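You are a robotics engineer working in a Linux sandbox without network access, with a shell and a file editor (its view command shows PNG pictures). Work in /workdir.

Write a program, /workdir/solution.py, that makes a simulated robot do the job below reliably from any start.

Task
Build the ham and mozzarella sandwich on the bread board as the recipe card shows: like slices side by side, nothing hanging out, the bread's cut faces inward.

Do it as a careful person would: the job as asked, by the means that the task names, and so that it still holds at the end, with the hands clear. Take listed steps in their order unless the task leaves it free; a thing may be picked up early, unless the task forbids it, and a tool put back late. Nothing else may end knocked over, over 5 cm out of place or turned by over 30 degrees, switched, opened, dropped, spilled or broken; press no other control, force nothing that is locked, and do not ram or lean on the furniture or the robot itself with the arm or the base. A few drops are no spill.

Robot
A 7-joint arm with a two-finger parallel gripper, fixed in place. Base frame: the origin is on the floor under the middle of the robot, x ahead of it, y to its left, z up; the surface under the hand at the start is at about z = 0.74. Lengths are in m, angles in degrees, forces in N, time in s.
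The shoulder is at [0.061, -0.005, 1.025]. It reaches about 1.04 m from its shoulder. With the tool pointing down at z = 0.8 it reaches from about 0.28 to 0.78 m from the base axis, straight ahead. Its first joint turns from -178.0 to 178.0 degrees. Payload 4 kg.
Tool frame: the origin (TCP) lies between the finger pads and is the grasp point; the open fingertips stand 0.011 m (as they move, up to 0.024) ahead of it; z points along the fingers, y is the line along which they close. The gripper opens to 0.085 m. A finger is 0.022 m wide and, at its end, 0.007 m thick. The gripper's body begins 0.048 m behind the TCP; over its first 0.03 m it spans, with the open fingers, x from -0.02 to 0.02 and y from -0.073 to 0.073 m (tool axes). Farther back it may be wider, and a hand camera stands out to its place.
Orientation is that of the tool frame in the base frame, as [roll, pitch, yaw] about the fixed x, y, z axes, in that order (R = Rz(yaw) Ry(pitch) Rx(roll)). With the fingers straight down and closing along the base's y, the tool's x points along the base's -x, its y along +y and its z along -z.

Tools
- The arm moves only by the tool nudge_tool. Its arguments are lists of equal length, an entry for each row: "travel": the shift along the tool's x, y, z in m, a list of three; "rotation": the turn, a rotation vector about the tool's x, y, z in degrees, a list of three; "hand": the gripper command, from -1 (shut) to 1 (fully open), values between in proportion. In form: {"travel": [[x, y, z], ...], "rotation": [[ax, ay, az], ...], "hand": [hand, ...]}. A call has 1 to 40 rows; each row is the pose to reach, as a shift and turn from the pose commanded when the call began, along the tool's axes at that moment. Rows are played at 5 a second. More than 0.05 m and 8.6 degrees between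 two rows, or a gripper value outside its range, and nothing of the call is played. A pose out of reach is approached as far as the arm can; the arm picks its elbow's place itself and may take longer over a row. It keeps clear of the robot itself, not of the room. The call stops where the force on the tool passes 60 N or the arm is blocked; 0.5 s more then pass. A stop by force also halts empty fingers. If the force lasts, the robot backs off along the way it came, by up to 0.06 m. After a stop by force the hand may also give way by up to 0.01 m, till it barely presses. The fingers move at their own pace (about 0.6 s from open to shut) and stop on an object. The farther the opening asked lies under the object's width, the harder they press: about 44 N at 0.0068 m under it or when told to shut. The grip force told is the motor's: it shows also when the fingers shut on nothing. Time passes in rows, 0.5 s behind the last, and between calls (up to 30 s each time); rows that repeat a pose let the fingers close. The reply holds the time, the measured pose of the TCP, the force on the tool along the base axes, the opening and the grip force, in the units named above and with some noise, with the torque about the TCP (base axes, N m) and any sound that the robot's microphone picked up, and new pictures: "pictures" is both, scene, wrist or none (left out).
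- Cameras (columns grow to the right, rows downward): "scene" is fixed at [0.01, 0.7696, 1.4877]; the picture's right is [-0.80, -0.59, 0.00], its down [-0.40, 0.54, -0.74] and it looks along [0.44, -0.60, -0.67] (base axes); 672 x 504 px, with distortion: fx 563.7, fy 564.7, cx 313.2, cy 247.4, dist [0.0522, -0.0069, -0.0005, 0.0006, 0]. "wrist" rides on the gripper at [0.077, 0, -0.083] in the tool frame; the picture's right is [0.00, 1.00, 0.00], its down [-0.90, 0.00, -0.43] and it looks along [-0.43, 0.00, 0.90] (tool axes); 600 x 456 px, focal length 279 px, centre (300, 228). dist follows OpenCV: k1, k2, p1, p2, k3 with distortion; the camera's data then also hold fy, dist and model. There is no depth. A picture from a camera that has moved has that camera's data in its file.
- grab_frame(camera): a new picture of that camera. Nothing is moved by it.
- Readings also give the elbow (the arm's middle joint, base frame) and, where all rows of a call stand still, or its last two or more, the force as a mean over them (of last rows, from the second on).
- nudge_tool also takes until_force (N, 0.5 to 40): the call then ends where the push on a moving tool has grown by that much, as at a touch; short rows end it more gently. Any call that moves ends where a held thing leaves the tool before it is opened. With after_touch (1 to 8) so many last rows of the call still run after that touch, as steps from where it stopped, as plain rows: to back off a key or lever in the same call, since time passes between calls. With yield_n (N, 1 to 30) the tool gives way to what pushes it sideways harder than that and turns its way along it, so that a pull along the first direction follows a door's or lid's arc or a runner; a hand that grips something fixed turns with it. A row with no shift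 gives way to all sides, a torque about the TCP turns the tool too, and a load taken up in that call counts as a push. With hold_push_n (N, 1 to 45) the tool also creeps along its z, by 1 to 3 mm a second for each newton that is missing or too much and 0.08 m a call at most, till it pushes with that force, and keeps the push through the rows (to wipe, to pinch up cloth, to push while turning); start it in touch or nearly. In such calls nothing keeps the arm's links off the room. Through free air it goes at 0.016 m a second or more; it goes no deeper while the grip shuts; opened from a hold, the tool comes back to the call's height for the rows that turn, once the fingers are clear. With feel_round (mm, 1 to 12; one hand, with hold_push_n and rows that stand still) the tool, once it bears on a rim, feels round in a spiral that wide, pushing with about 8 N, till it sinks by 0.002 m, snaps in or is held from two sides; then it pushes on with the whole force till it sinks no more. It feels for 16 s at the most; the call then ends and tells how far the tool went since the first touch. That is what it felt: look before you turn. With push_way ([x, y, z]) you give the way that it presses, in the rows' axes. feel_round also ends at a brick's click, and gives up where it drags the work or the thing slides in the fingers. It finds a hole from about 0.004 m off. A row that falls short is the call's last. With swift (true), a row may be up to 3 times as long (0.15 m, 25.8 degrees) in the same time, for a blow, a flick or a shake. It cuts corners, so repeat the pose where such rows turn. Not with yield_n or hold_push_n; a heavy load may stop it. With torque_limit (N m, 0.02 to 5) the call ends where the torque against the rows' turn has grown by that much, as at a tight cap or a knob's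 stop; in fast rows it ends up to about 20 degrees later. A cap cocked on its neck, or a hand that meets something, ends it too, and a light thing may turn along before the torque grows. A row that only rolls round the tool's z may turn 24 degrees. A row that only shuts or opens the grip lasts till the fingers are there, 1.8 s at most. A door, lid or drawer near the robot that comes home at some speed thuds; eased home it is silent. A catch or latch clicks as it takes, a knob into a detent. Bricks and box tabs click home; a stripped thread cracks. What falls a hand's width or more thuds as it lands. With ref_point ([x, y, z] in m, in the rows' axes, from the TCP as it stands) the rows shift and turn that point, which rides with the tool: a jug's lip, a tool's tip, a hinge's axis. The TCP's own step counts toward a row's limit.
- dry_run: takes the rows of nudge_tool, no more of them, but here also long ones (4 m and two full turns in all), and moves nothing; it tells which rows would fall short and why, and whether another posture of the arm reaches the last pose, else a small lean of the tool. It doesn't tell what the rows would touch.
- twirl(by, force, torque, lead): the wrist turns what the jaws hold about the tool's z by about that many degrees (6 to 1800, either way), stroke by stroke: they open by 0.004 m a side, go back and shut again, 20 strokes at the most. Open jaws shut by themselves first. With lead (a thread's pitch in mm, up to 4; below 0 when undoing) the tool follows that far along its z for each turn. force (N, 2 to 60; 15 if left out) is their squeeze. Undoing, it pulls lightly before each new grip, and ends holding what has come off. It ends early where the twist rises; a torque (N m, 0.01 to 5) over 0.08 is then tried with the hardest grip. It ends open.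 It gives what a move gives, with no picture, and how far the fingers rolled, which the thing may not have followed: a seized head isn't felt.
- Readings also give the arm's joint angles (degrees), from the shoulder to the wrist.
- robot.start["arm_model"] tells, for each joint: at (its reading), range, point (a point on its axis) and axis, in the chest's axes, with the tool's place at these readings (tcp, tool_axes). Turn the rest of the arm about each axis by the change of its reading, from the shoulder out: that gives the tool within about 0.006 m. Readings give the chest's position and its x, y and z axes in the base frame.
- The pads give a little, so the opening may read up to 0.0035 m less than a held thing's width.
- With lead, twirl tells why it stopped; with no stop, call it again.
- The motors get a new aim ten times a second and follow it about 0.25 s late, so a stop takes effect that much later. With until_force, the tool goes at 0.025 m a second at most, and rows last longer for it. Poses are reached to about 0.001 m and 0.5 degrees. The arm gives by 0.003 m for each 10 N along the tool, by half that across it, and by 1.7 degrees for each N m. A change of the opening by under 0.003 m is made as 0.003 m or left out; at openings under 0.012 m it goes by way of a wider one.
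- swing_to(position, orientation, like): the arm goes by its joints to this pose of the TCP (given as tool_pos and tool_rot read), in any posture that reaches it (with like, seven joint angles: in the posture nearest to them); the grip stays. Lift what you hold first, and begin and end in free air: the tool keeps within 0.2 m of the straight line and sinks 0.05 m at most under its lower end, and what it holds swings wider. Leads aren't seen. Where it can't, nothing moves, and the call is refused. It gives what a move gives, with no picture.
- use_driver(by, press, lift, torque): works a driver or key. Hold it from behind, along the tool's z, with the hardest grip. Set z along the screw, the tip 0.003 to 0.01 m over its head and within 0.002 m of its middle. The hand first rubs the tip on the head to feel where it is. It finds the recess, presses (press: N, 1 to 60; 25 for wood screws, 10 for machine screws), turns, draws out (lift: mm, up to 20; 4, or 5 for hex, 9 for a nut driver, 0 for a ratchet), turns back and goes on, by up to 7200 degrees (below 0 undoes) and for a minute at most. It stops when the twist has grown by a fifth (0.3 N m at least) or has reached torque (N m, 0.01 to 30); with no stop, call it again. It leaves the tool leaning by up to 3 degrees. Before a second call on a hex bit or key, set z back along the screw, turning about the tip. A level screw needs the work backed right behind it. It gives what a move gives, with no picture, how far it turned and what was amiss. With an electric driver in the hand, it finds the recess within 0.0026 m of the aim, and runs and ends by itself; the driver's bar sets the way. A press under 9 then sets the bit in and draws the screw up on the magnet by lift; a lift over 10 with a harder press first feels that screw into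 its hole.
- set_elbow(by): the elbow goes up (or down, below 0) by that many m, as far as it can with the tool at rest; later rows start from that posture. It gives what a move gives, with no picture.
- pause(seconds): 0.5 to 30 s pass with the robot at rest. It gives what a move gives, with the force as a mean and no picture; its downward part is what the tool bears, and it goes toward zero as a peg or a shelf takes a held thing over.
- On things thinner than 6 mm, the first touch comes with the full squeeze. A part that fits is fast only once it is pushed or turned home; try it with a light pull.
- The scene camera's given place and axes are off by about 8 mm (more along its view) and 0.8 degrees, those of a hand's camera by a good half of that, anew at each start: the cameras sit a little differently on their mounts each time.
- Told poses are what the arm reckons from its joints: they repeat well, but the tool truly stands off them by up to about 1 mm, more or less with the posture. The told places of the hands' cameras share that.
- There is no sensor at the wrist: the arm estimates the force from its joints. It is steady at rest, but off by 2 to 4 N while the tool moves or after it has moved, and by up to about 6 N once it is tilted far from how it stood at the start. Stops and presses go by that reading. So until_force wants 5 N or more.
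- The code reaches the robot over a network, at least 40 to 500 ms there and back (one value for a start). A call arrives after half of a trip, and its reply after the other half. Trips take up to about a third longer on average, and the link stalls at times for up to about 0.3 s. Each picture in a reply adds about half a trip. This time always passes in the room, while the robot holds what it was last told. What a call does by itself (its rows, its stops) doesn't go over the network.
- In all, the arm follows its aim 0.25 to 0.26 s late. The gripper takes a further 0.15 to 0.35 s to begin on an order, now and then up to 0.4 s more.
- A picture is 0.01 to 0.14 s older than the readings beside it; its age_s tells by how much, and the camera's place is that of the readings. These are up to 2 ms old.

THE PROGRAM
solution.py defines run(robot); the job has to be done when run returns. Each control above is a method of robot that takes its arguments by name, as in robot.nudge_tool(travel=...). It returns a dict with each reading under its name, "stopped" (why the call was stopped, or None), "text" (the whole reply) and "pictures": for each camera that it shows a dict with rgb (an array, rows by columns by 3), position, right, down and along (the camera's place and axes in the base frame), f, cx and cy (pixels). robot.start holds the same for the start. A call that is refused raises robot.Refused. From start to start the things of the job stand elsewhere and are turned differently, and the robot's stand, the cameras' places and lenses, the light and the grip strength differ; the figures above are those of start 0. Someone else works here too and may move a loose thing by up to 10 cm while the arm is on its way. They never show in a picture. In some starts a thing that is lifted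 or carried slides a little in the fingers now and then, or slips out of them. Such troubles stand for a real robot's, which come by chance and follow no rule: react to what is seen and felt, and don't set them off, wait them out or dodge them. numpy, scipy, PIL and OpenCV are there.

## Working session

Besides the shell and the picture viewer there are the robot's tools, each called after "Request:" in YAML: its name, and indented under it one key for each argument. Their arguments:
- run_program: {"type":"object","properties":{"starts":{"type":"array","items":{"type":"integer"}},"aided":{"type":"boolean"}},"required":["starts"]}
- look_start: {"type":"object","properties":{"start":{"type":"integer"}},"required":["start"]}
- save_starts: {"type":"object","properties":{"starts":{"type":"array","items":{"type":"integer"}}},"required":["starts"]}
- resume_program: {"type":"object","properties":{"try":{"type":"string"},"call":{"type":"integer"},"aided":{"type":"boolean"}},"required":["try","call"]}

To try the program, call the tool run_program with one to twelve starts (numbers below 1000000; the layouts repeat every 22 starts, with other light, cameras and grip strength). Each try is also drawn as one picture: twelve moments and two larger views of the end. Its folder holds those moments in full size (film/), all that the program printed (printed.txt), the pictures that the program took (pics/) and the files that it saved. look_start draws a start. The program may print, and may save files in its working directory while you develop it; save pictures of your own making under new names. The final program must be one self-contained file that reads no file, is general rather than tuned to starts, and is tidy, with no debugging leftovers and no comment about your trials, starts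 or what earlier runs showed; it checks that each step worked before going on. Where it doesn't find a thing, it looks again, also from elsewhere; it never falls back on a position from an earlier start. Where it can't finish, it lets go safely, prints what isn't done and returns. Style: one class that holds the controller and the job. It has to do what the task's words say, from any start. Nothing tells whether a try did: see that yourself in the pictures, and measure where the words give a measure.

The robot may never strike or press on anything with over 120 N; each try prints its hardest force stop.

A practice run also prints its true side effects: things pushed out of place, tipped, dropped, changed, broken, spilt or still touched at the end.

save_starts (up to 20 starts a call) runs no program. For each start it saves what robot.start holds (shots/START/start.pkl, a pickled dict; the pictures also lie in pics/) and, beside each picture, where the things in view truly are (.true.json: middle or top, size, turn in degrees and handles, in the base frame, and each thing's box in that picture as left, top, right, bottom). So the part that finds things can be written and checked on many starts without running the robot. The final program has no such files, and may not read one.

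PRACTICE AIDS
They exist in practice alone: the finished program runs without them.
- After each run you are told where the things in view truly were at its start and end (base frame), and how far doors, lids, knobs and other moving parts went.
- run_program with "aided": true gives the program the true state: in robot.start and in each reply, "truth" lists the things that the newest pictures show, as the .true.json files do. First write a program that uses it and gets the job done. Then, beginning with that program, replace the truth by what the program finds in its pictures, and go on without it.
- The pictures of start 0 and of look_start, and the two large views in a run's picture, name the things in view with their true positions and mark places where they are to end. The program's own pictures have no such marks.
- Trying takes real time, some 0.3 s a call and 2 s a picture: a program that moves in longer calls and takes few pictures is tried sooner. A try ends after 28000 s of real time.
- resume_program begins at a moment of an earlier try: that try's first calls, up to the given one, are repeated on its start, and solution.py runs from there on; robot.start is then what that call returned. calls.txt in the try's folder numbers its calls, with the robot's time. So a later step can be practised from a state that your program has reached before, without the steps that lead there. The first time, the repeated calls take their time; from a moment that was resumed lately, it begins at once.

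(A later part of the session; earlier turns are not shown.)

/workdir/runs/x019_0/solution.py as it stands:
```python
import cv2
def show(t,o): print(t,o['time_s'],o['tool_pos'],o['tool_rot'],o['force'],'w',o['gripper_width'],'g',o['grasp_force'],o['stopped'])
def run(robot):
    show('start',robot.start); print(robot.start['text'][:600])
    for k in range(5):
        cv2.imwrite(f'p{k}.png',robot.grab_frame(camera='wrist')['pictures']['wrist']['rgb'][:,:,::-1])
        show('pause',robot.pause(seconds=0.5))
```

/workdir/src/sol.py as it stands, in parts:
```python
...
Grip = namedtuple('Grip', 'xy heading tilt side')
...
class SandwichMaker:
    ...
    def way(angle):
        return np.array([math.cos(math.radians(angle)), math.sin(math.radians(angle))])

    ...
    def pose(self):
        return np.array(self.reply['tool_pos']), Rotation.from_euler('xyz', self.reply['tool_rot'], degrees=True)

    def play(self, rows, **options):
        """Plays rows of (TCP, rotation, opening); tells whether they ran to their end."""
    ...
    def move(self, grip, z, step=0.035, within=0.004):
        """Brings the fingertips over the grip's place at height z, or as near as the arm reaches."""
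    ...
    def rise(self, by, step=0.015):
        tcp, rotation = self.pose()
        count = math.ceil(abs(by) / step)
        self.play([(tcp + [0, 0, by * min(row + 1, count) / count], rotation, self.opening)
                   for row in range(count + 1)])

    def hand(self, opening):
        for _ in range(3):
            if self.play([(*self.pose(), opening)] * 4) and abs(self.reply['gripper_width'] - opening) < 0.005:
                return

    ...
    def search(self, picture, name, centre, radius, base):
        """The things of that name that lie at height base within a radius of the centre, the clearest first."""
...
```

```bash
cd /workdir && ls exp; ls runs; sed -n 1,200p exp/lib.py | head -80
```

```text
base.py
e1.py
e10.py
e11.py
e12.py
e13.py
e2.py
e3.py
e4.py
e5.py
e6.py
e7.py
e8.py
e9.py
full.py
lib.py
003_start0
004_start0
005_start0
006_start0
007_start0
008_start0
009_start0
010_start0
011_start0
012_start0
013_start11
013_start16
014_start0
014_start16
015_start16
016_start0
016_start11
016_start16
017_start16
017_start2
018_start0
018_start11
018_start16
018_start4
020_start0
020_start11
020_start16
020_start2
020_start4
020_start7
x019_0
import numpy as np, cv2, pickle, math
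from scipy.spatial.transform import Rotation as Rot
def tip(w):
    return 0.011+math.sqrt(0.0575**2-(0.037-(0.0854-w)/2)**2)-0.044
def down(yaw,pitch=0,roll=0):
    return Rot.from_euler('z',yaw,degrees=True)*Rot.from_euler('x',180,degrees=True)*Rot.from_euler('y',pitch,degrees=True)*Rot.from_euler('x',roll,degrees=True)
def near(a,ref=180,per=180):
    return ref+(a-ref+per/2)%per-per/2
class B:
    def __init__(s,robot):
        s.r=robot; s.last=robot.start; s.w=min(0.085,robot.start['gripper_width']); s.truth=robot.start.get('truth'); s.n=0; s.log=[]
        s.sync()
    def sync(s):
        s.p=np.array(s.last['tool_pos']); s.R=Rot.from_euler('xyz',s.last['tool_rot'],degrees=True)
    def play(s,poses,tag='',**kw):
        for i in range(0,len(poses),40):
            ch=poses[i:i+40]; Ri=s.R.inv()
            k=dict(kw)
            if i+40<len(poses): k.pop('pictures',None)
            o=s.r.nudge_tool(travel=[Ri.apply(np.array(p)-s.p).tolist() for p,R,w in ch],rotation=[(Ri*R).as_rotvec(degrees=True).tolist() for p,R,w in ch],hand=[float(np.clip(2*w/0.085-1,-1,1)) for p,R,w in ch],**k)
            s.last=o; s.n+=1
            s.p,s.R,s.w=np.array(ch[-1][0],float),ch[-1][1],ch[-1][2]
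            if o.get('truth'): s.truth=o['truth']
            if o['stopped'] or 'hold_push_n' in kw: s.sync(); break
            if np.linalg.norm(np.array(o['tool_pos'])-s.p)>0.008:
                print('SHORT',o['text']); s.sync(); break
        if tag is not None: s.show(tag)
        return o
    def show(s,tag):
        o=s.last
        print(f"{s.n} {tag} t={o['time_s']} p={o['tool_pos']} e={np.round((np.array(o['tool_pos'])-s.p)*1000,1).tolist()} F={o['force']} w={o['gripper_width']}({s.w:.4f}) g={o['grasp_force']}",o['stopped'] or '')
    def path(s,p,R=None,w=None,step=0.04,astep=8,hold=0,frm=None):
        p0,R0,w0=frm or (s.p,s.R,s.w)
        R=R0 if R is None else R; w=w0 if w is None else w; p=np.array(p,float)
        rv=(R0.inv()*R).as_rotvec()
        n=max(1,math.ceil(np.linalg.norm(p-p0)/step),math.ceil(np.degrees(np.linalg.norm(rv))/astep))
        return [(p0+(p-p0)*k/n,R0*Rot.from_rotvec(rv*k/n),w) for k in range(1,n+1)]+[(p,R,w)]*hold
    def go(s,p,R=None,w=None,step=0.04,astep=8,hold=0,tag=None,**kw):
        return s.play(s.path(p,R,w,step,astep,hold),tag,**kw)
    def swing(s,p,yaw):
        az=math.degrees(math.atan2(p[1],p[0]-0.06)); R=down(yaw)
        o=s.r.swing_to(position=list(p),orientation=R.as_euler('xyz',degrees=True).tolist(),like=[az,25,0,85,0,70,near(yaw-az,0,360)])
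        s.last=o; s.n+=1; s.sync(); s.show('swing'); print(o['joint angles'])
    def pic(s,name,cam='wrist'):
        o=s.r.grab_frame(camera=cam); s.n+=1
        if o.get('truth'): s.truth=o['truth']
        cv2.imwrite(f'x_{name}.png',o['pictures'][cam]['rgb'][:,:,::-1])
        pickle.dump(dict(o,last={k:v for k,v in s.last.items() if k!='pictures'}),open(f'x_{name}.pkl','wb'))
        return o
    def things(s,name):
        t=s.truth['things'] if isinstance(s.truth,dict) else s.truth
        if isinstance(t,dict): t=[x for v in t.values() for x in v]
        return [x for x in t if x['name']==name]
    def sheet(s,t):
        c=np.array(t['own_corners']); e=[c[1]-c[0],c[2]-c[1]]; e=max(e,key=np.linalg.norm)
        return np.array(t['centre']),near(math.degrees(math.atan2(e[1],e[0])),90)
    def shut(s,xy,z,w1,n=8,hold=2,tag='shut',**kw):
        ws=np.linspace(s.w,w1,n+1)[1:].tolist()+[w1]*hold
        return s.play([(np.array([xy[0],xy[1],z+tip(w)]),s.R,w) for w in ws],tag,**kw)
    def tell(s,name,xy):
        t=min(s.things(name),key=lambda t:np.hypot(t['centre'][0]-xy[0],t['centre'][1]-xy[1]),default=None)
        print('   TRUE',t)
    def exact(s,p,R=None,w=None,tag=None,**kw):
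        p=np.array(p,float); s.go(p,R,w,hold=1,**kw)
        e=np.array(s.last['tool_pos'])-p
        if np.abs(e).max()>0.0006 and np.abs(e).max()<0.005: s.go(p-e,hold=1)
        if tag: s.show(tag); print('      err',np.round((np.array(s.last['tool_pos'])-p)*1000,1))
        return s.p-p
def P(c,zt,w,R):
    sag=0.011*abs(R.apply([1,0,0])[2])
    return np.array([c[0],c[1],zt+sag])-R.apply([0,0,tip(w)])
def tilt_for(c,zt,yaw):
    for a in range(0,60,2):
        for t in (a,-a):
            R=down(yaw,t)
            if np.linalg.norm(np.array([c[0],c[1],zt])-R.apply([0,0,0.33])-[0.06,0,1.025])<0.722: return t
```

```bash
cd /workdir && python3 - <<'E'
import re,glob,collections
for d in sorted(glob.glob('runs/020_*')):
    prev=None; D=collections.defaultdict(list)
    for l in open(d+'/dev.txt'):
        m=re.search(r'> (\S+) (\d+) miss.*cmd ([\d.]+) w ([\d.]+) g ([\d.-]+)',l)
        if not m: continue
        c,w,g=map(float,m.groups()[2:])
        if prev is not None and abs(prev[0]-c)>0.1 and g<0.5:
            D[(m.group(1).split('<')[0],prev[0],c)].append(round(w-c,1))
        prev=(c,w)
    print(d)
    for k,v in sorted(D.items()): print('  ',k,v)
E
```

```text
runs/020_start0
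   ('close_on', 46.0, 21.0) [-1.0, -2.5]
   ('drape', 0.0, 28.0) [-0.5, -0.5]
   ('hand', 0.0, 28.0) [0.0]
   ('hand', 21.0, 46.0) [0.0, 0.5]
   ('hand', 28.0, 85.0) [0.3, 0.3, 0.3]
   ('hand', 45.0, 66.0) [0.0, 0.5]
   ('hand', 46.0, 85.0) [0.3, 0.3]
   ('hand', 46.5, 62.0) [-0.5]
   ('hand', 47.5, 66.0) [0.0, 0.5]
   ('hand', 52.0, 72.0) [0.0]
   ('hand', 52.0, 74.0) [0.0]
   ('hand', 62.0, 85.0) [0.3]
   ('hand', 66.0, 85.0) [-0.2, 0.3, -0.2, 0.3]
   ('hand', 72.0, 85.0) [-0.2]
   ('hand', 74.0, 85.0) [0.3]
   ('move', 85.0, 28.0) [-0.5, 0.5, -0.5]
   ('move', 85.0, 46.0) [0.0, 0.0]
   ('move', 85.0, 62.0) [0.0]
   ('move', 85.0, 66.0) [0.5, 0.0, 0.5, 0.0]
   ('move', 85.0, 72.0) [0.5]
   ('move', 85.0, 74.0) [0.5]
runs/020_start11
   ('close_on', 46.0, 21.0) [-1.8, -1.8]
   ('drape', 0.0, 28.0) [-0.5, -0.5]
   ('hand', 21.0, 46.0) [0.1, 0.4]
   ('hand', 28.0, 85.0) [0.1, 0.1]
   ('hand', 44.0, 62.0) [0.4]
   ('hand', 45.0, 66.0) [-0.1, 0.6]
   ('hand', 46.0, 85.0) [0.1, 0.1, 0.1, 0.1, 0.1, 0.1, 0.1, 0.1, 0.1, 0.1]
   ('hand', 46.5, 62.0) [-0.6]
   ('hand', 47.5, 66.0) [-0.1, -0.4]
   ('hand', 52.0, 72.0) [0.0]
   ('hand', 62.0, 85.0) [0.1, 0.1]
   ('hand', 66.0, 85.0) [-0.2, 0.1, -0.2, 0.1]
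   ('hand', 72.0, 85.0) [0.1]
   ('move', 85.0, 28.0) [0.8, 0.2]
   ('move', 85.0, 46.0) [0.4, 0.1, 0.4, 0.4, 0.4, 0.4, 0.4, 0.4, 0.4, 0.4]
   ('move', 85.0, 62.0) [0.4, 0.4]
   ('move', 85.0, 66.0) [0.6, -0.1, 0.6, -0.1]
   ('move', 85.0, 72.0) [0.0]
runs/020_start16
   ('close_on', 46.0, 21.0) [0.6, -1.8, -0.2, -1.0, -0.6, 0.2, 0.2]
   ('drape', 0.0, 28.0) [0.0, -0.4]
   ('hand', 21.0, 46.0) [0.4, 0.0, 0.4, 0.8, 0.0, 0.4, 0.4, 0.0, 0.4, 0.4, 0.0]
   ('hand', 24.0, 85.0) [-0.2, 0.2]
   ('hand', 28.0, 85.0) [0.2, 0.2, 0.2]
   ('hand', 43.0, 66.0) [0.0]
   ('hand', 44.0, 52.0) [0.0]
   ('hand', 44.0, 66.0) [0.4]
   ('hand', 45.0, 53.0) [-0.2, 0.6]
   ('hand', 46.0, 85.0) [0.2, -0.2, 0.2, 0.2, 0.2, 0.2, 0.2, 0.2, 0.2, 0.2, -0.2]
   ('hand', 46.5, 62.0) [0.0]
   ('hand', 47.5, 66.0) [0.8, 0.4]
   ('hand', 52.0, 72.0) [0.8]
   ('hand', 62.0, 85.0) [0.2]
   ('hand', 66.0, 85.0) [0.2, 0.2, 0.2, 0.2]
   ('hand', 72.0, 85.0) [0.2]
   ('move', 85.0, 24.0) [0.0, -0.4]
   ('move', 85.0, 28.0) [-0.4, -0.4, 0.0]
   ('move', 85.0, 46.0) [0.0, 0.0, 0.0, 0.4, 0.4, 0.0, 0.4, 0.4, 0.0, 0.0, 0.4]
   ('move', 85.0, 62.0) [0.4]
   ('move', 85.0, 66.0) [0.0, 0.4, 0.0, 0.4]
   ('move', 85.0, 72.0) [0.0]
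runs/020_start2
   ('close_on', 46.0, 21.0) [-1.0, -1.0]
   ('drape', 0.0, 28.0) [0.0, 0.0]
   ('hand', 21.0, 46.0) [-0.4, 0.0]
   ('hand', 28.0, 85.0) [0.2, 0.2]
   ('hand', 44.0, 85.0) [-0.2]
   ('hand', 45.0, 53.0) [0.6]
   ('hand', 45.0, 66.0) [0.4, 0.4]
   ('hand', 46.0, 85.0) [0.2, -0.2]
   ('hand', 46.5, 62.0) [0.0]
   ('hand', 47.5, 66.0) [0.0, 0.4]
   ('hand', 52.0, 72.0) [0.0]
   ('hand', 52.0, 74.0) [0.4]
   ('hand', 62.0, 85.0) [0.2]
   ('hand', 66.0, 85.0) [0.2, 0.2, 0.2, 0.2]
   ('hand', 72.0, 85.0) [-0.2]
   ('hand', 74.0, 85.0) [-0.2, 0.2]
   ('move', 85.0, 28.0) [0.0, 0.4]
   ('move', 85.0, 46.0) [0.4, 0.4]
   ('move', 85.0, 62.0) [0.0]
   ('move', 85.0, 66.0) [0.0, 0.0, 0.4, 0.4, 0.0]
   ('move', 85.0, 72.0) [0.4]
   ('move', 85.0, 74.0) [0.0, 0.0]
runs/020_start4
   ('close_on', 46.0, 21.0) [-0.1, -0.7]
   ('drape', 0.0, 28.0) [-0.5, -0.5]
   ('hand', 0.0, 85.0) [0.3]
   ('hand', 21.0, 46.0) [-0.5, 0.4]
   ('hand', 28.0, 85.0) [0.3, 0.3]
   ('hand', 44.0, 66.0) [0.1]
   ('hand', 45.0, 53.0) [0.6]
   ('hand', 45.0, 66.0) [0.1]
   ('hand', 45.4, 62.0) [0.3]
   ('hand', 46.0, 85.0) [0.3, 0.3]
   ('hand', 46.4, 54.4) [0.4]
   ('hand', 46.5, 62.0) [-0.5, -0.5, -0.5]
   ('hand', 47.5, 66.0) [0.1, 0.7]
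   ('hand', 51.0, 74.0) [0.5]
   ('hand', 52.0, 60.0) [-0.3]
   ('hand', 52.0, 72.0) [-0.4]
   ('hand', 52.0, 74.0) [0.8]
   ('hand', 62.0, 85.0) [0.3, 0.3, 0.3, 0.3]
   ('hand', 66.0, 85.0) [0.3, -0.3, 0.3, 0.3]
   ('hand', 72.0, 85.0) [0.3]
   ('hand', 74.0, 85.0) [0.3, 0.3]
   ('move', 85.0, 28.0) [0.7, 0.7, -0.5]
   ('move', 85.0, 46.0) [0.4, 0.4]
   ('move', 85.0, 62.0) [0.3, 0.3, 0.3, 0.3]
   ('move', 85.0, 66.0) [0.4, 0.1, 0.1, 0.1]
   ('move', 85.0, 72.0) [-0.1]
   ('move', 85.0, 74.0) [0.5, 0.5]
runs/020_start7
   ('hand', 41.5, 62.0) [0.1]
   ('hand', 42.5, 50.5) [0.8]
   ('hand', 43.0, 66.0) [-0.1]
   ('hand', 43.5, 51.5) [0.1]
   ('hand', 44.0, 52.0) [0.4]
   ('hand', 44.0, 66.0) [0.4, -0.1, 0.7, 0.4, 0.4]
   ('hand', 44.5, 52.5) [0.7]
   ('hand', 45.0, 53.0) [-0.1, 0.7, 0.7, 0.2, 0.2, 0.7]
   ('hand', 45.0, 66.0) [0.4, -0.4, -0.1]
   ('hand', 45.5, 53.5) [0.2]
   ('hand', 46.5, 54.5) [0.3]
   ('hand', 52.0, 72.0) [0.1]
   ('hand', 52.5, 43.5) [0.0]
   ('hand', 54.5, 45.5) [0.1]
   ('hand', 62.0, 46.5) [0.2]
   ('hand', 62.0, 85.0) [-0.2, -0.2, -0.2]
   ('hand', 66.0, 85.0) [0.3, 0.3, 0.3, -0.2, 0.3, -0.2, 0.3, 0.3, 0.3]
   ('hand', 72.0, 85.0) [-0.2]
   ('move', 85.0, 62.0) [0.1, 0.1, 0.1]
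   ('move', 85.0, 66.0) [-0.1, 0.4, 0.4, 0.4, -0.1, -0.1, -0.1, 0.4, 0.4]
   ('move', 85.0, 72.0) [0.1]
```

```bash
cd /workdir && awk '$0 ~ /13[89]\.|14[0-4]\./' runs/020_start7/calls.txt | cut -c1-200 | head; head -3 runs/020_start7/calls.txt | cut -c1-200
cat > exp/g1.py <<'E'


def run(robot):
    s=SandwichMaker(robot); s.opening=0.062
    def h(w,n=2):
        t=s.reply['time_s']
        s.play([(*s.pose(),w/1000)]*n); r=s.reply
        print('  cmd %.1f w %.1f g %.1f dt %.1f'%(w,r['gripper_width']*1000,r['grasp_force'],r['time_s']-t),'LEFT' if r['stopped'] else '',end=';')
    for target in [48.5,48,47.5,47,46.5,46,45.5,45,44.5,44,43.5,43]:
        h(target+10); h(target+3.1); h(target,4); print()
E
cat src/sol.py exp/g1.py > solution.py
```

```text
66 138.6 s nudge_tool
67 139.9 s nudge_tool
68 141.3 s nudge_tool
69 143.6 s nudge_tool
1 12.7 s swing_to
2 16.2 s nudge_tool
3 16.5 s grab_frame
```

Request:
resume_program:
  try: "020_start7"
  call: 68

```text
start 7: the program ran to its end; ended at 202 s after 36 calls; force stops 0; side effects: deli courgette broken; deli courgette is still touched; picture: runs/021_start7/film.png
truly, at the start (base frame, m): roll bottom middle [0.491, 0.578, 0.753], turned -101.0 degrees; courgette slice middle [0.658, 0.545, 0.747], turned -101.0 degrees; tomato slice middle [0.469, -0.076, 0.748], turned -30.0 degrees; tomato slice middle [0.487, -0.182, 0.748], turned 20.0 degrees; mozzarella slice middle [0.54, -0.063, 0.749]; mozzarella slice middle [0.559, -0.17, 0.749]; ham slice middle [0.617, -0.05, 0.745], its own corners [[0.584, -0.024, 0.745], [0.595, -0.086, 0.745], [0.65, -0.078, 0.745], [0.639, -0.014, 0.745]], 100% lying open; ham slice middle [0.635, -0.157, 0.745], its own corners [[0.602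, -0.129, 0.745], [0.614, -0.193, 0.745], [0.667, -0.184, 0.745], [0.657, -0.12, 0.745]], 100% lying open; rocket leaf middle [0.686, -0.039, 0.745], its own corners [[0.669, -0.017, 0.745], [0.677, -0.065, 0.745], [0.703, -0.061, 0.745], [0.695, -0.012, 0.745]], 100% lying open; rocket leaf middle [0.704, -0.145, 0.745], its own corners [[0.687, -0.123, 0.746], [0.696, -0.171, 0.746], [0.721, -0.167, 0.746], [0.713, -0.118, 0.746]], 100% lying open; roll top middle [0.575, 0.561, 0.756], turned -101.0 degrees; bread board middle [0.583, 0.237, 0.748], turned -95.0 degrees; blue platter middle [0.59, -0.11, 0.745], turned -80.0 degrees
truly, at the end (base frame, m): roll bottom middle [0.584, 0.237, 0.765], turned -94.0 degrees; courgette slice middle [0.659, 0.545, 0.747], turned -101.0 degrees; tomato slice middle [0.469, -0.076, 0.748], turned -30.0 degrees; tomato slice middle [0.487, -0.182, 0.748], turned 20.0 degrees; mozzarella slice middle [0.54, -0.063, 0.749]; mozzarella slice middle [0.559, -0.17, 0.749]; ham slice middle [0.617, -0.05, 0.745], its own corners [[0.584, -0.024, 0.745], [0.595, -0.086, 0.745], [0.65, -0.078, 0.745], [0.639, -0.014, 0.745]], 100% lying open; ham slice middle [0.635, -0.157, 0.745], its own corners [[0.602, -0.129, 0.745], [0.614, -0.193, 0.745], [0.667, -0.184, 0.745], [0.657, -0.12, 0.745]], 100% lying open; rocket leaf middle [0.686, -0.039, 0.745], its own corners [[0.669, -0.017, 0.745], [0.677, -0.065, 0.745], [0.703, -0.061, 0.745], [0.695, -0.012, 0.745]], 100% lying open; rocket leaf middle [0.704, -0.145, 0.745], its own corners [[0.687, -0.123, 0.746], [0.696, -0.171, 0.746], [0.721, -0.167, 0.746], [0.713, -0.118, 0.746]], 100% lying open; roll top middle [0.575, 0.561, 0.756], turned -101.0 degrees; bread board middle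 [0.583, 0.237, 0.748], turned -95.0 degrees; blue platter middle [0.594, 0.557, 0.745], turned -101.0 degrees
  cmd 58.5 w 58.9 g 0.0 dt 1.8 ;  cmd 51.6 w 52.1 g 0.2 dt 1.5 ;  cmd 48.5 w 48.9 g 0.0 dt 1.7 ;
  cmd 58.0 w 58.1 g 0.0 dt 1.5 ;  cmd 51.1 w 50.8 g 0.1 dt 1.5 ;  cmd 48.0 w 48.1 g 0.1 dt 1.7 ;
  cmd 57.5 w 58.1 g 0.1 dt 1.7 ;  cmd 50.6 w 50.8 g 0.1 dt 1.7 ;  cmd 47.5 w 48.1 g 0.0 dt 1.7 ;
  cmd 57.0 w 56.7 g 0.0 dt 1.6 ;  cmd 50.1 w 50.0 g 0.1 dt 1.7 ;  cmd 47.0 w 47.5 g 0.2 dt 1.8 ;
  cmd 56.5 w 56.4 g 0.2 dt 1.7 ;  cmd 49.6 w 49.1 g 0.0 dt 1.7 ;  cmd 46.5 w 47.3 g 1.5 dt 1.7 ;
  cmd 56.0 w 55.9 g 0.1 dt 1.7 ;  cmd 49.1 w 48.9 g 0.1 dt 1.7 ;  cmd 46.0 w 46.7 g 2.0 dt 1.7 ;
  cmd 55.5 w 55.6 g 0.1 dt 1.7 ;  cmd 48.6 w 48.9 g 0.1 dt 1.6 ;  cmd 45.5 w 48.9 g 2.2 dt 2.4 LEFT;
  cmd 55.0 w 55.6 g 0.0 dt 1.6 ;  cmd 48.1 w 48.3 g 0.0 dt 1.7 ;  cmd 45.0 w 45.6 g 0.1 dt 1.7 ;
  cmd 54.5 w 54.3 g 0.0 dt 1.7 ;  cmd 47.6 w 47.5 g 0.2 dt 1.7 ;  cmd 44.5 w 44.8 g 0.4 dt 1.7 ;
  cmd 54.0 w 53.7 g 0.0 dt 1.7 ;  cmd 47.1 w 46.7 g 0.1 dt 1.5 ;  cmd 44.0 w 44.3 g 1.6 dt 1.7 ;
  cmd 53.5 w 53.2 g 0.1 dt 1.7 ;  cmd 46.6 w 47.3 g 0.1 dt 1.6 ;  cmd 43.5 w 44.0 g 1.8 dt 1.7 ;
  cmd 53.0 w 52.9 g 0.0 dt 1.7 ;  cmd 46.1 w 45.9 g 0.1 dt 1.7 ;  cmd 43.0 w 43.5 g 2.2 dt 1.7 ;
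```

```bash
cd /workdir && cat > exp/g2.py <<'E'


def run(robot):
    s=SandwichMaker(robot); s.opening=0.062
    def h(w,n=2):
        s.play([(*s.pose(),w/1000)]*n); r=s.reply
        return r['gripper_width']*1000,r['grasp_force'],bool(r['stopped'])
    W=47.7
    c=np.array([.659,.5443]); floor=.7441
    for along,tilt,tips in [(0,22,.001),(-.004,22,.001),(-.008,22,.001),(0,28,.001),(0,22,.0),(0,22,.0025),(0.004,26,.001),(0,34,.001)]:
        g=Grip(c+along*s.way(79),79,tilt,0)
        h(58); s.move(g,floor+.006); s.move(g,floor+tips+.001,within=.0007)
        print('CONF',along,tilt,tips,'W',W,end=': ')
        for d in (1.2,1.2,1.7,1.7,2.2,2.2):
            h(W+8); w,f,l=h(W-d,5)
            print('%.1f>%.1f/%.1f%s'%(W-d,w,f,'L' if l else ''),end=' ')
            if l or f<.6:
                for k in range(8):
                    h(W+7); w,f,l=h(W-1.2,4)
                    if f>.9: break
                    W-=.7
                print('[W %.1f]'%W,end=' ')
        print()
    h(58)
E
cat src/sol.py exp/g2.py > solution.py
```

```text
(no output)
```

Request:
resume_program:
  try: "020_start7"
  call: 68

```text
start 7: the program ran to its end; ended at 486 s after 183 calls; force stops 0; side effects: deli courgette broken; picture: runs/022_start7/film.png
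truly, at the start (base frame, m): roll bottom middle [0.491, 0.578, 0.753], turned -101.0 degrees; courgette slice middle [0.658, 0.545, 0.747], turned -101.0 degrees; tomato slice middle [0.469, -0.076, 0.748], turned -30.0 degrees; tomato slice middle [0.487, -0.182, 0.748], turned 20.0 degrees; mozzarella slice middle [0.54, -0.063, 0.749]; mozzarella slice middle [0.559, -0.17, 0.749]; ham slice middle [0.617, -0.05, 0.745], its own corners [[0.584, -0.024, 0.745], [0.595, -0.086, 0.745], [0.65, -0.078, 0.745], [0.639, -0.014, 0.745]], 100% lying open; ham slice middle [0.635, -0.157, 0.745], its own corners [[0.602, -0.129, 0.745], [0.614, -0.193, 0.745], [0.667, -0.184, 0.745], [0.657, -0.12, 0.745]], 100% lying open; rocket leaf middle [0.686, -0.039, 0.745], its own corners [[0.669, -0.017, 0.745], [0.677, -0.065, 0.745], [0.703, -0.061, 0.745], [0.695, -0.012, 0.745]], 100% lying open; rocket leaf middle [0.704, -0.145, 0.745], its own corners [[0.687, -0.123, 0.746], [0.696, -0.171, 0.746], [0.721, -0.167, 0.746], [0.713, -0.118, 0.746]], 100% lying open; roll top middle [0.575, 0.561, 0.756], turned -101.0 degrees; bread board middle [0.583, 0.237, 0.748], turned -95.0 degrees; blue platter middle [0.59, -0.11, 0.745], turned -80.0 degrees
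truly, at the end (base frame, m): roll bottom middle [0.584, 0.237, 0.765], turned -94.0 degrees; courgette slice middle [0.661, 0.552, 0.747], turned -101.0 degrees; tomato slice middle [0.487, -0.182, 0.748], turned 20.0 degrees; mozzarella slice middle [0.54, -0.063, 0.749]; mozzarella slice middle [0.559, -0.17, 0.749]; ham slice middle [0.617, -0.05, 0.745], its own corners [[0.584, -0.024, 0.745], [0.595, -0.086, 0.745], [0.65, -0.078, 0.745], [0.639, -0.014, 0.745]], 100% lying open; ham slice middle [0.635, -0.157, 0.745], its own corners [[0.602, -0.129, 0.745], [0.614, -0.193, 0.745], [0.667, -0.184, 0.745], [0.657, -0.12, 0.745]], 100% lying open; rocket leaf middle [0.686, -0.039, 0.745], its own corners [[0.669, -0.017, 0.745], [0.677, -0.065, 0.745], [0.703, -0.061, 0.745], [0.695, -0.012, 0.745]], 100% lying open; rocket leaf middle [0.704, -0.145, 0.745], its own corners [[0.687, -0.123, 0.746], [0.696, -0.171, 0.746], [0.721, -0.167, 0.746], [0.713, -0.118, 0.746]], 100% lying open; roll top middle [0.575, 0.561, 0.756], turned -101.0 degrees; bread board middle [0.583, 0.237, 0.748], turned -95.0 degrees; blue platter middle [0.594, 0.557, 0.745], turned -101.0 degrees
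CONF 0 22 0.001 W 47.7: 46.5>46.4/3.3 46.5>47.3/0.8L [W 45.6] 43.9>44.3/2.1 43.9>44.0/0.0L [W 44.2] 42.0>40.5/5.3L [W 40.7] 38.5>39.7/3.4 
CONF -0.004 22 0.001 W 40.699999999999974: 39.5>40.0/1.7 39.5>40.5/1.0 39.0>37.5/10.3L [W 40.0] 38.3>39.2/1.9 37.8>38.9/2.4 37.8>38.9/2.2 
CONF -0.008 22 0.001 W 39.99999999999997: 38.8>39.7/1.4 38.8>39.2/2.2 38.3>38.3/0.2 [W 40.0] 38.3>38.9/1.4 37.8>38.9/2.1 37.8>38.9/1.4 
CONF 0 28 0.001 W 39.99999999999997: 38.8>39.2/1.0 38.8>39.7/1.3 38.3>39.2/1.9 38.3>39.2/0.6 37.8>37.3/5.7L [W 39.3] 37.1>38.1/0.9L [W 38.6] 
CONF 0 22 0.0 W 38.599999999999966: 37.4>38.1/2.2 37.4>38.1/2.7 36.9>37.5/2.9 36.9>37.5/2.0L [W 37.9] 35.7>36.7/4.1 35.7>36.7/3.4 
CONF 0 22 0.0025 W 37.89999999999996: 36.7>37.5/1.9 36.7>37.3/2.1L [W 37.9] 36.2>37.3/1.7 36.2>37.3/2.5 35.7>36.7/2.2L [W 37.9] 35.7>36.7/2.8L [W 37.2] 
CONF 0.004 26 0.001 W 37.19999999999996: 36.0>36.7/2.8L [W 37.2] 36.0>36.7/0.5L [W 37.2] 35.5>36.5/2.7 35.5>36.5/2.9 35.0>35.9/4.3 35.0>35.9/2.9 
CONF 0 34 0.001 W 37.19999999999996: 36.0>36.7/2.1 36.0>39.2/2.8L [W 37.2] 35.5>36.5/2.2 35.5>36.5/2.4 35.0>35.1/0.1L [W 37.2] 35.0>35.9/4.5
```

```bash
cd /workdir && python3 - <<'E'
import re,glob,collections
for d in sorted(glob.glob('runs/020_*')):
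    print(d); cur=None; row=[]
    for l in open(d+'/dev.txt'):
        m=re.search(r'> (\S+) (\d+) miss.*cmd ([\d.]+) w ([\d.]+) g ([\d.-]+)',l)
        if 'STOP' in l and 'left' in l and row: row[-1]+='L'
        if not m: continue
        c,w,g=map(float,m.groups()[2:])
        if g>0.6 and 35<c<60:
            if c!=cur:
                if row: print('   ',cur,' '.join(row[:12]))
                row=[]; cur=c
            row.append('%.1f/%.1f'%(w-c,g))
        elif row:
            print('   ',cur,' '.join(row[:12])); row=[]; cur=None
E
```

```text
runs/020_start0
    52.0 1.2/2.4 1.2/1.8 1.2/2.4 1.2/2.1 1.2/2.5 1.2/2.3 1.2/2.0 1.2/3.2
    46.5 -0.5/4.8 -0.5/4.3 -0.5/4.3 -0.5/4.6 -0.5/3.8 -0.5/4.5 -0.5/4.8
    45.0 -1.0/2.3 -1.0/1.9 -1.0/1.7 -1.0/2.4 -1.0/2.1 -1.0/2.4 -1.0/2.8 -1.0/2.2
    45.0 0.5/2.2 0.5/1.4 0.5/1.6 0.5/2.4 0.5/2.0 0.5/1.6 0.5/1.4
    47.5 0.5/2.5 0.5/2.0 0.5/2.8 0.5/2.6 0.5/2.2 0.5/2.9 0.5/2.0 0.5/2.5
    47.5 -1.0/3.8 -1.0/3.8 -1.0/3.9 -1.0/3.8 -1.0/3.8 -1.0/4.1 -1.0/4.0
    52.0 4.8/5.2L -0.8/3.0 -0.8/2.6 -0.8/2.6 -0.8/2.6 -0.8/2.3 -0.8/2.4 -0.8/2.9
runs/020_start11
    52.0 1.1/2.8 1.1/1.9 1.1/1.9 1.1/1.9 1.1/2.1 1.1/2.2 1.1/1.9
    44.0 -0.5/5.0 -0.5/5.0
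    46.5 0.9/1.6 0.2/1.5 0.2/1.3 0.2/1.6 0.2/1.7 0.2/2.0 0.2/1.4
    45.0 -0.5/1.8 -0.5/2.5 -0.5/2.1 -0.5/2.5 -0.5/2.2 -0.5/2.3 -0.5/2.5
    45.0 0.4/2.2 0.4/1.3 0.4/1.7 0.4/1.1 0.4/1.6 0.4/1.3 0.4/1.1 0.4/1.4
    47.5 0.5/3.1 0.5/1.9 0.5/2.3 0.5/2.4 0.5/3.0 0.5/2.6 0.5/2.9 0.5/2.8
    47.5 -0.8/4.1 -1.1/3.1 -1.1/2.1 -1.1/2.4 -1.1/2.4 -1.1/2.1 -0.8/4.1
    46.0 0.7/2.2
    46.0 0.4/0.8
    46.0 0.4/1.0
    46.0 0.4/1.0
runs/020_start16
    52.0 1.6/0.7L 1.2/2.6 1.2/1.7 1.2/1.2 1.2/2.3 1.2/2.2 1.2/2.1 1.2/1.3 1.2/1.9
    46.5 0.7/2.0 0.7/1.6 0.7/1.6 0.7/1.9 0.7/1.0 0.7/1.8 0.7/1.6
    45.0 1.4/0.7L 1.0/1.1
    44.0 -1.2/3.0 -1.6/2.4 -1.6/3.0 -1.6/3.5 -1.6/2.9 -1.6/2.9 -1.6/2.7 -1.2/2.6
    45.0 1.0/1.6L 0.6/0.7
    44.0 1.2/1.3L 0.8/1.3
    43.0 -1.4/3.4 -1.8/3.4 -1.8/3.0 -1.8/3.3 -1.8/3.1 -1.8/2.9 -1.8/2.8
    47.5 0.5/2.4 0.1/3.0 0.1/2.3 0.1/2.4 0.1/2.7 0.1/3.0 0.1/2.6
    47.5 0.9/2.2 0.9/2.2 0.9/2.8 0.9/1.7 0.9/2.6 0.9/1.9 0.9/2.1
    46.0 0.4/0.9
    46.0 0.4/1.0
    46.0 0.4/0.8
    46.0 0.8/0.9
runs/020_start2
    52.0 1.2/2.1 1.2/1.9 1.2/2.2 1.2/2.0 1.2/2.3 1.2/1.7 1.2/2.0 1.2/2.0 1.2/1.5
    46.5 -0.1/3.3 -0.1/4.1 -0.1/4.2 -0.1/3.9 -0.1/3.6 -0.1/3.3 -0.1/3.5 -0.1/3.9
    45.0 1.0/1.2
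    44.0 0.4/7.0
    45.0 1.0/1.6 0.6/2.1 0.6/1.5 0.6/1.7 1.0/1.1 1.0/1.2 0.6/1.4
    45.0 1.0/1.6 0.6/1.4 0.6/1.4 0.6/1.0 0.6/1.1 0.6/1.3 0.6/1.9
    47.5 0.9/2.2 0.5/2.3 0.5/2.6 0.5/2.4 0.5/1.8 0.5/2.0 0.5/1.9 0.5/2.7
    47.5 0.1/3.7 -0.3/3.5 -0.3/3.5 -0.3/3.9 -0.3/3.2 -0.3/3.6 -0.3/2.7
    52.0 0.8/1.7 0.8/1.3 0.8/1.8 0.8/1.8 0.8/1.2 0.8/1.5 0.8/1.8
runs/020_start4
    52.0 1.1/2.1 1.1/2.5 1.1/2.2 1.1/1.9 1.1/2.6 1.1/2.0 1.1/2.7
    46.4 0.3/1.5
    45.4 1.0/2.3 1.0/2.0
    46.5 0.2/2.0 0.2/1.9 0.2/2.3 0.2/1.5 0.2/2.2 0.2/1.6 0.2/1.5 0.2/2.2
    46.5 0.2/2.1 0.2/1.8 0.2/2.0 0.2/1.4 0.2/1.7 0.2/2.1 0.2/2.0 0.2/0.7 0.2/1.9
    46.5 0.2/2.1 0.2/1.4 0.2/1.8 0.2/1.4 0.2/1.7 0.2/2.3 0.2/2.0 0.2/1.5
    45.0 0.5/2.1L 0.5/2.1 0.5/1.1 0.5/1.5 0.5/1.3 0.5/1.6 0.5/1.6 0.5/2.1
    45.0 0.5/1.5
    44.0 -0.8/2.8 -0.8/3.2 -0.8/2.9 -0.8/3.2 -0.8/3.2 -0.8/3.0 -0.8/2.9 -0.8/3.4
    47.5 0.9/2.3 0.6/1.7 0.6/2.2 0.6/1.8 0.6/1.7 0.6/2.5 0.6/2.9
    47.5 -0.8/4.2 -1.1/3.0 -1.4/2.7 -1.4/2.4 -1.4/1.8 -1.4/2.2 -1.4/2.4 -0.8/3.9
    52.0 1.1/1.5
    51.0 0.6/2.3 0.6/2.1
    52.0 0.8/2.1 0.8/1.8 0.8/1.9 0.8/2.0 0.8/1.9 0.8/1.9 0.8/0.9
runs/020_start7
    52.0 1.7/2.7 1.2/2.4 1.2/2.2 1.2/1.1 1.2/2.2 1.2/1.4 1.2/2.4
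    44.5 0.6/1.4
    42.5 0.7/0.9
    41.5 0.6/2.2 0.6/2.1 0.6/2.0 0.6/2.3 0.6/2.2 0.6/2.3 0.6/1.8 0.6/2.0
    45.0 0.6/2.0 0.6/1.9 0.6/2.1 0.6/1.6 0.6/1.4 0.6/1.4 0.6/0.9 0.6/1.9
    45.0 0.9/1.4L 0.9/1.7 0.9/1.8 0.9/1.8 0.9/1.5 0.9/1.2 0.9/1.4 0.9/1.8 0.9/1.3
    45.0 0.9/1.0L 0.9/1.2
    44.0 0.8/1.8 0.8/1.7 0.8/1.7 0.8/2.2 0.8/2.1 0.8/1.6 0.8/1.8 0.8/1.8
    45.0 -1.0/1.8 -1.0/1.9 -1.0/2.2 -1.0/2.2 -1.0/2.1 -1.0/2.0 -1.0/2.1 -1.0/1.8 -1.0/1.5
    45.0 0.6/1.5
    44.0 1.1/1.2L 1.1/1.8 1.1/1.3 1.1/0.7 1.1/1.4
    44.0 1.1/1.2 1.1/1.1 1.1/1.2 1.1/1.2
    44.0 0.8/3.2L 0.3/0.9
    43.0 -0.9/3.0 -0.9/3.1 -0.9/2.8 -0.9/3.2 -0.9/3.4 -0.9/3.2 -0.9/2.9 -0.9/3.4
    45.0 0.6/1.0
    44.0 -0.5/1.6 -0.5/1.8 -0.5/1.6 -0.5/1.9 -0.5/1.9 -0.5/1.4 -0.5/1.8 -0.5/2.0 -0.5/1.7
    45.0 -0.7/1.2
    44.0 -1.1/2.7 -1.1/2.4 -1.1/2.3 -1.1/2.7 -1.1/2.4 -1.1/2.2 -1.1/2.4 -1.1/2.9 -1.1/2.2
    45.0 -0.7/1.2
    44.0 0.8/2.5L 0.3/1.8 0.3/1.3 0.3/1.5 0.3/1.5 0.3/1.7 0.3/1.2
    44.0 0.3/1.4 0.3/1.6
```

```bash
cd /workdir && cat > exp/g3.py <<'E'


def run(robot):
    s=SandwichMaker(robot); s.opening=0.066
    s.rise(.1); g=Grip(np.array([.469,-.076]),4,0,0)
    s.move(g,.85); s.move(g,.76); s.move(g,.7441+.0035,within=.0007)
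    def rd():
        r=s.reply; return '%.1f/%.1f%s'%(r['gripper_width']*1000-T,r['grasp_force'],'L' if r['stopped'] else '')
    def pause(t): s.reply=robot.pause(seconds=t)
    p,R=s.pose(); T=44.5
    def rows(ws,dz): return [(p+[dz*(1 if i%2 else -1),0,0],R,w/1000) for i,w in enumerate(ws)]
    for name,ws,dz in [('still4',[T]*4,0),('still1',[T],0),('move1',[T],.0006),('move6',[T]*6,.0006),('ramp',list(np.linspace(55,T,10)),.0006)]:
        print(name,end=': ')
        for k in range(8):
            s.hand(.056); t=s.reply['time_s']
            if not dz: p,R=s.pose()
            s.play(rows(ws,dz)); a=rd(); dt=s.reply['time_s']-t
            pause(.5); b=rd(); pause(1); print('[%.1fs %s %s %s]'%(dt,a,b,rd()),end=' ')
        print()
    print(s.reply['text'])
    s.hand(.066)
E
cat src/sol.py exp/g3.py > solution.py
```

```text
(no output)
```

Request:
resume_program:
  try: "020_start7"
  call: 68

```text
start 7: the program ran to its end; ended at 460 s after 166 calls; force stops 0; side effects: none; picture: runs/023_start7/film.png
truly, at the start (base frame, m): roll bottom middle [0.491, 0.578, 0.753], turned -101.0 degrees; courgette slice middle [0.658, 0.545, 0.747], turned -101.0 degrees; tomato slice middle [0.469, -0.076, 0.748], turned -30.0 degrees; tomato slice middle [0.487, -0.182, 0.748], turned 20.0 degrees; mozzarella slice middle [0.54, -0.063, 0.749]; mozzarella slice middle [0.559, -0.17, 0.749]; ham slice middle [0.617, -0.05, 0.745], its own corners [[0.584, -0.024, 0.745], [0.595, -0.086, 0.745], [0.65, -0.078, 0.745], [0.639, -0.014, 0.745]], 100% lying open; ham slice middle [0.635, -0.157, 0.745], its own corners [[0.602, -0.129, 0.745], [0.614, -0.193, 0.745], [0.667, -0.184, 0.745], [0.657, -0.12, 0.745]], 100% lying open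; rocket leaf middle [0.686, -0.039, 0.745], its own corners [[0.669, -0.017, 0.745], [0.677, -0.065, 0.745], [0.703, -0.061, 0.745], [0.695, -0.012, 0.745]], 100% lying open; rocket leaf middle [0.704, -0.145, 0.745], its own corners [[0.687, -0.123, 0.746], [0.696, -0.171, 0.746], [0.721, -0.167, 0.746], [0.713, -0.118, 0.746]], 100% lying open; roll top middle [0.575, 0.561, 0.756], turned -101.0 degrees; bread board middle [0.583, 0.237, 0.748], turned -95.0 degrees; blue platter middle [0.59, -0.11, 0.745], turned -80.0 degrees
truly, at the end (base frame, m): roll bottom middle [0.584, 0.237, 0.765], turned -94.0 degrees; courgette slice middle [0.658, 0.545, 0.747], turned -101.0 degrees; tomato slice middle [0.475, -0.076, 0.748], turned -23.0 degrees; tomato slice middle [0.487, -0.182, 0.748], turned 20.0 degrees; mozzarella slice middle [0.54, -0.063, 0.749]; mozzarella slice middle [0.559, -0.17, 0.749]; ham slice middle [0.617, -0.05, 0.745], its own corners [[0.585, -0.023, 0.745], [0.595, -0.086, 0.745], [0.65, -0.078, 0.745], [0.639, -0.013, 0.745]], 100% lying open; ham slice middle [0.635, -0.157, 0.745], its own corners [[0.602, -0.129, 0.745], [0.614, -0.193, 0.745], [0.668, -0.183, 0.745], [0.657, -0.12, 0.745]], 100% lying open; rocket leaf middle [0.686, -0.039, 0.745], its own corners [[0.669, -0.017, 0.745], [0.678, -0.065, 0.745], [0.703, -0.061, 0.745], [0.695, -0.012, 0.745]], 100% lying open; rocket leaf middle [0.704, -0.145, 0.745], its own corners [[0.687, -0.122, 0.746], [0.696, -0.171, 0.746], [0.721, -0.167, 0.746], [0.713, -0.118, 0.746]], 100% lying open; roll top middle [0.575, 0.561, 0.756], turned -101.0 degrees; bread board middle [0.583, 0.237, 0.748], turned -95.0 degrees; blue platter middle [0.59, -0.11, 0.745], turned -80.0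 degrees
still4: [2.8s 3.6/2.0L -1.0/2.7 -1.0/2.9] [2.0s 0.6/1.5 0.6/1.7 0.6/2.3] [2.2s 1.1/1.0L 0.6/1.5 1.1/1.8] [2.4s 1.1/1.4L 0.6/1.1 0.6/1.3] [2.6s 1.1/1.5L 0.6/1.5 0.6/1.1] [2.0s 0.6/1.8 0.6/1.8 0.6/1.7] [2.2s 1.1/2.2L 0.6/1.3 0.6/0.8] [2.2s 0.6/1.1L 0.6/1.4 0.6/1.4] 
still1: [2.2s 0.6/1.2L 1.1/0.9 1.1/1.3] [1.2s 0.6/2.6 0.6/1.5 0.6/1.3] [1.5s -3.2/16.2 0.6/1.0 0.6/1.6] [2.3s 1.1/1.6L 0.6/1.1 0.6/0.5] [2.3s 2.8/5.6L 0.3/1.7 0.3/2.2] [1.5s 0.6/2.9 0.6/1.7 0.6/1.0] [2.7s 1.1/1.4L 0.6/1.1 0.6/1.7] [2.2s 0.6/1.2L 0.6/0.8 0.6/1.9] 
move1: [2.3s 1.1/1.3L 0.6/1.2 0.6/1.4] [1.7s 0.6/1.9 0.3/1.4 0.3/1.4] [1.7s -0.2/3.0 -0.2/1.6 -0.2/1.3] [1.6s 0.6/2.3 0.3/1.6 0.3/1.4] [1.6s -3.7/14.1 0.6/1.2 0.6/1.4] [1.6s -0.2/2.6 -0.2/1.7 -0.2/2.6] [1.6s 0.3/1.9 0.3/1.2 0.3/1.5] [1.6s -2.4/19.0 0.6/1.6 0.6/1.0] 
move6: [2.3s 1.4/1.4L 1.9/5.7 0.6/1.8] [2.1s -0.2/2.0 -0.2/2.1 -0.2/2.5] [2.4s 0.3/6.3L -3.2/5.0 0.6/1.1] [2.2s -1.0/2.2 -1.0/2.7 -1.0/2.0] [2.1s 0.6/2.0 0.6/1.8 0.6/2.1] [2.2s 0.3/1.2 0.3/1.2 0.3/1.7] [2.3s 1.4/3.9L 0.6/1.2 0.6/0.6] [2.1s -0.5/0.5 -0.5/1.8 -0.5/1.9] 
ramp: [3.4s 1.4/2.1L 1.1/1.5 1.1/1.3] [2.9s -1.0/2.8 -1.0/2.3 -1.0/2.1] [2.9s -2.9/16.9 0.6/0.9 0.6/1.2] [2.9s -0.5/1.6 -0.5/1.7 -0.5/1.4] [2.9s 0.3/1.8 0.3/2.4 0.3/1.5] [3.6s 1.1/0.6L 1.1/0.9 1.1/0.8] [2.9s 0.3/2.1 -0.2/1.6 -0.2/2.2] [3.6s 1.4/1.8L 9.5/0.0 0.6/1.7] 
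time_s: 457.5
tool_pos: [0.4696, -0.0766, 0.7655]
tool_rot: [-179.9, -0.4, 4.0]
force: [-1.0, -2.5, 2.6]
mean force: [-1.2, -2.33, 2.72]
ft_torque: [0.02, -0.15, 0.18]
gripper_width: 0.0451
grasp_force: 1.7
joint angles: [1.7, 39.8, 18.0, 113.1, -23.5, 30.3, 36.9]
elbow: [0.3311, 0.0021, 1.3471]
chest position: [0.0001, -0.0002, 1.0249]
chest axes: [[1.0, 0.0, 0.0], [0.0, 1.0, 0.0], [0.0, 0.0, 1.0]]
```

```bash
cd /workdir && cat > exp/g4.py <<'E'


def run(robot):
    s=SandwichMaker(robot); s.opening=0.066
    s.rise(.1); g=Grip(np.array([.469,-.076]),4,0,0)
    s.move(g,.85)
    o=robot.grab_frame(camera='wrist'); print(list(o), o['text'][:300])
    o=robot.dry_run(travel=[[0,0,0]],rotation=[[0,0,0]],hand=[0]); print(list(o), o['text'][:300])
    def rd(r):
        return '%.1f:%.1f/%.1f%s'%(r['time_s']-t,r['gripper_width']*1000-T,r['grasp_force'],'L' if r['stopped'] else '')
    for z,T in ((.79,44.5),(.7441+.0035,44.5)):
        s.hand(.066); s.move(g,z+.005); s.move(g,z,within=.0007)
        p,R=s.pose()
        for n in (1,2,3,4,5):
            print(z,n,end=': ')
            for k in range(5):
                s.play([(p,R,.066)]*3); t=s.reply['time_s']
                s.play([(p,R*Rotation.from_euler('z',4*(1 if i%2 else -1),degrees=True),T/1000) for i in range(n)]); a=[rd(s.reply)]
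                for j in range(2): s.reply=robot.pause(seconds=.5); a.append(rd(s.reply))
                print('[%s]'%' '.join(a),end=' ')
            print()
    s.hand(.066)
E
cat src/sol.py exp/g4.py > solution.py
```

```text
(no output)
```

Request:
resume_program:
  try: "020_start7"
  call: 68

```text
start 7: the program ran to its end; ended at 462 s after 212 calls; force stops 0; side effects: none; picture: runs/024_start7/film.png
truly, at the start (base frame, m): roll bottom middle [0.491, 0.578, 0.753], turned -101.0 degrees; courgette slice middle [0.658, 0.545, 0.747], turned -101.0 degrees; tomato slice middle [0.469, -0.076, 0.748], turned -30.0 degrees; tomato slice middle [0.487, -0.182, 0.748], turned 20.0 degrees; mozzarella slice middle [0.54, -0.063, 0.749]; mozzarella slice middle [0.559, -0.17, 0.749]; ham slice middle [0.617, -0.05, 0.745], its own corners [[0.584, -0.024, 0.745], [0.595, -0.086, 0.745], [0.65, -0.078, 0.745], [0.639, -0.014, 0.745]], 100% lying open; ham slice middle [0.635, -0.157, 0.745], its own corners [[0.602, -0.129, 0.745], [0.614, -0.193, 0.745], [0.667, -0.184, 0.745], [0.657, -0.12, 0.745]], 100% lying open; rocket leaf middle [0.686, -0.039, 0.745], its own corners [[0.669, -0.017, 0.745], [0.677, -0.065, 0.745], [0.703, -0.061, 0.745], [0.695, -0.012, 0.745]], 100% lying open; rocket leaf middle [0.704, -0.145, 0.745], its own corners [[0.687, -0.123, 0.746], [0.696, -0.171, 0.746], [0.721, -0.167, 0.746], [0.713, -0.118, 0.746]], 100% lying open; roll top middle [0.575, 0.561, 0.756], turned -101.0 degrees; bread board middle [0.583, 0.237, 0.748], turned -95.0 degrees; blue platter middle [0.59, -0.11, 0.745], turned -80.0 degrees
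truly, at the end (base frame, m): roll bottom middle [0.584, 0.237, 0.765], turned -94.0 degrees; courgette slice middle [0.658, 0.545, 0.747], turned -101.0 degrees; tomato slice middle [0.479, -0.075, 0.748], turned -70.0 degrees; tomato slice middle [0.487, -0.181, 0.748], turned 19.0 degrees; mozzarella slice middle [0.54, -0.062, 0.749]; mozzarella slice middle [0.559, -0.169, 0.749]; ham slice middle [0.617, -0.05, 0.745], its own corners [[0.585, -0.023, 0.745], [0.595, -0.086, 0.745], [0.65, -0.077, 0.745], [0.64, -0.013, 0.745]], 100% lying open; ham slice middle [0.635, -0.156, 0.745], its own corners [[0.602, -0.129, 0.745], [0.613, -0.192, 0.745], [0.667, -0.183, 0.745], [0.657, -0.119, 0.745]], 100% lying open; rocket leaf middle [0.686, -0.038, 0.745], its own corners [[0.67, -0.016, 0.745], [0.678, -0.064, 0.745], [0.703, -0.06, 0.745], [0.695, -0.011, 0.745]], 100% lying open; rocket leaf middle [0.704, -0.145, 0.745], its own corners [[0.687, -0.122, 0.746], [0.696, -0.171, 0.746], [0.721, -0.166, 0.746], [0.713, -0.118, 0.746]], 100% lying open; roll top middle [0.575, 0.561, 0.756], turned -101.0 degrees; bread board middle [0.583, 0.237, 0.748], turned -95.0 degrees; blue platter middle [0.59, -0.109, 0.745], turned -81.0 degrees
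['stopped', 'text', 'taken', 'pictures'] taken
['stopped', 'text', 'every row is in reach', 'pictures'] every row is in reach
0.79 1: [1.6:0.3/0.1 2.9:0.3/0.1 4.3:0.3/0.1] [1.6:0.3/0.1 3.0:0.3/0.0 4.4:0.3/0.1] [1.6:0.3/0.2 3.0:0.3/0.0 4.4:0.3/0.1] [1.6:0.3/0.0 3.0:0.3/0.1 4.4:0.3/0.0] [1.6:0.3/0.1 3.0:0.3/0.1 4.4:0.3/0.1] 
0.79 2: [1.3:0.3/0.1 2.7:0.3/0.1 4.1:0.3/0.1] [1.8:0.3/0.0 3.2:0.3/0.1 4.5:0.3/0.1] [1.3:0.3/0.0 2.6:0.3/0.1 4.0:0.3/0.0] [1.3:0.3/0.1 2.6:0.3/0.0 4.0:0.3/0.1] [1.2:0.3/0.0 2.6:0.3/0.1 4.0:0.3/0.0] 
0.79 3: [1.5:0.3/0.0 2.9:0.3/0.1 4.3:0.3/0.0] [1.4:0.3/0.1 2.8:0.3/0.0 4.2:0.3/0.0] [1.5:0.3/0.1 2.9:0.3/0.1 4.3:0.3/0.1] [1.5:0.3/0.0 2.8:0.3/0.1 4.2:0.3/0.0] [1.7:0.3/0.1 3.0:0.3/0.1 4.4:0.3/0.1] 
0.79 4: [1.7:0.3/0.0 3.1:0.3/0.1 4.4:0.3/0.1] [1.7:0.3/0.0 3.1:0.3/0.1 4.5:0.3/0.1] [1.7:0.3/0.1 3.1:0.3/0.1 4.5:0.3/0.0] [1.7:0.3/0.0 3.1:0.3/0.1 4.5:0.3/0.0] [1.7:0.3/0.0 3.1:0.3/0.1 4.5:0.3/0.0] 
0.79 5: [1.9:0.3/0.1 3.3:0.3/0.1 4.6:0.3/0.1] [1.9:0.3/0.0 3.3:0.3/0.1 4.7:0.3/0.0] [1.9:0.3/0.1 3.3:0.3/0.1 4.7:0.3/0.0] [1.8:0.3/0.0 3.2:0.3/0.1 4.6:0.3/0.0] [1.8:0.3/0.0 3.2:0.3/0.1 4.6:0.3/0.0] 
0.7475999999999999 1: [1.8:3.6/0.5 3.2:1.9/0.3 4.5:-0.5/1.9] [1.7:-4.8/12.4 3.1:0.6/1.4 4.4:0.6/1.1] [1.6:-1.0/23.1 2.9:0.3/8.1 4.4:-1.3/20.3] [1.6:-2.9/17.1 2.9:0.6/2.0 4.3:0.6/2.7] [1.6:0.6/2.6 3.0:0.6/2.2 4.4:0.6/2.5] 
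0.7475999999999999 2: [1.3:0.3/4.6 2.7:0.6/0.4 4.0:0.6/1.2] [1.3:-0.2/5.9 2.7:-4.8/10.1 4.0:0.6/0.7] [1.8:-5.3/11.0 3.2:0.6/1.4 4.6:0.6/1.4] [1.2:0.6/3.2 2.8:0.3/1.4 4.2:0.3/1.6] [1.8:-0.5/3.5 3.2:-0.5/3.0 4.6:-0.5/3.0] 
0.7475999999999999 3: [1.5:-1.6/19.3 2.9:0.3/0.1 4.4:5.5/0.2] [1.5:1.1/2.8 2.8:0.6/1.3 4.2:0.6/1.7] [1.5:-1.0/17.8 2.8:0.6/9.5 4.2:-1.0/3.1] [1.5:0.6/2.1 2.9:0.6/1.4 4.2:0.6/1.5] [1.5:-1.3/18.1 2.9:-2.9/5.6 4.2:1.1/2.2] 
0.7475999999999999 4: [1.6:0.6/1.4 3.0:0.6/1.5 4.4:0.6/1.5] [2.4:1.1/1.0L 3.8:1.1/0.8 5.2:1.1/1.0] [1.6:0.6/2.4 3.0:0.6/1.6 4.4:0.6/1.6] [3.0:1.1/1.8L 4.3:1.1/1.4 5.7:1.1/0.2] [1.7:0.6/2.0 3.1:0.6/1.7 4.4:0.6/1.4] 
0.7475999999999999 5: [2.9:0.6/1.9L 4.2:0.6/1.3 5.7:0.6/1.6] [3.1:0.3/0.1L 4.5:1.1/1.0 5.9:1.1/0.8] [1.9:0.6/1.8 3.3:0.6/1.3 4.7:0.6/1.7] [1.9:-0.5/2.4 3.3:-0.5/2.7 4.8:-0.5/2.7] [1.9:1.1/1.8 3.3:0.6/1.5 4.7:0.6/1.4]
```

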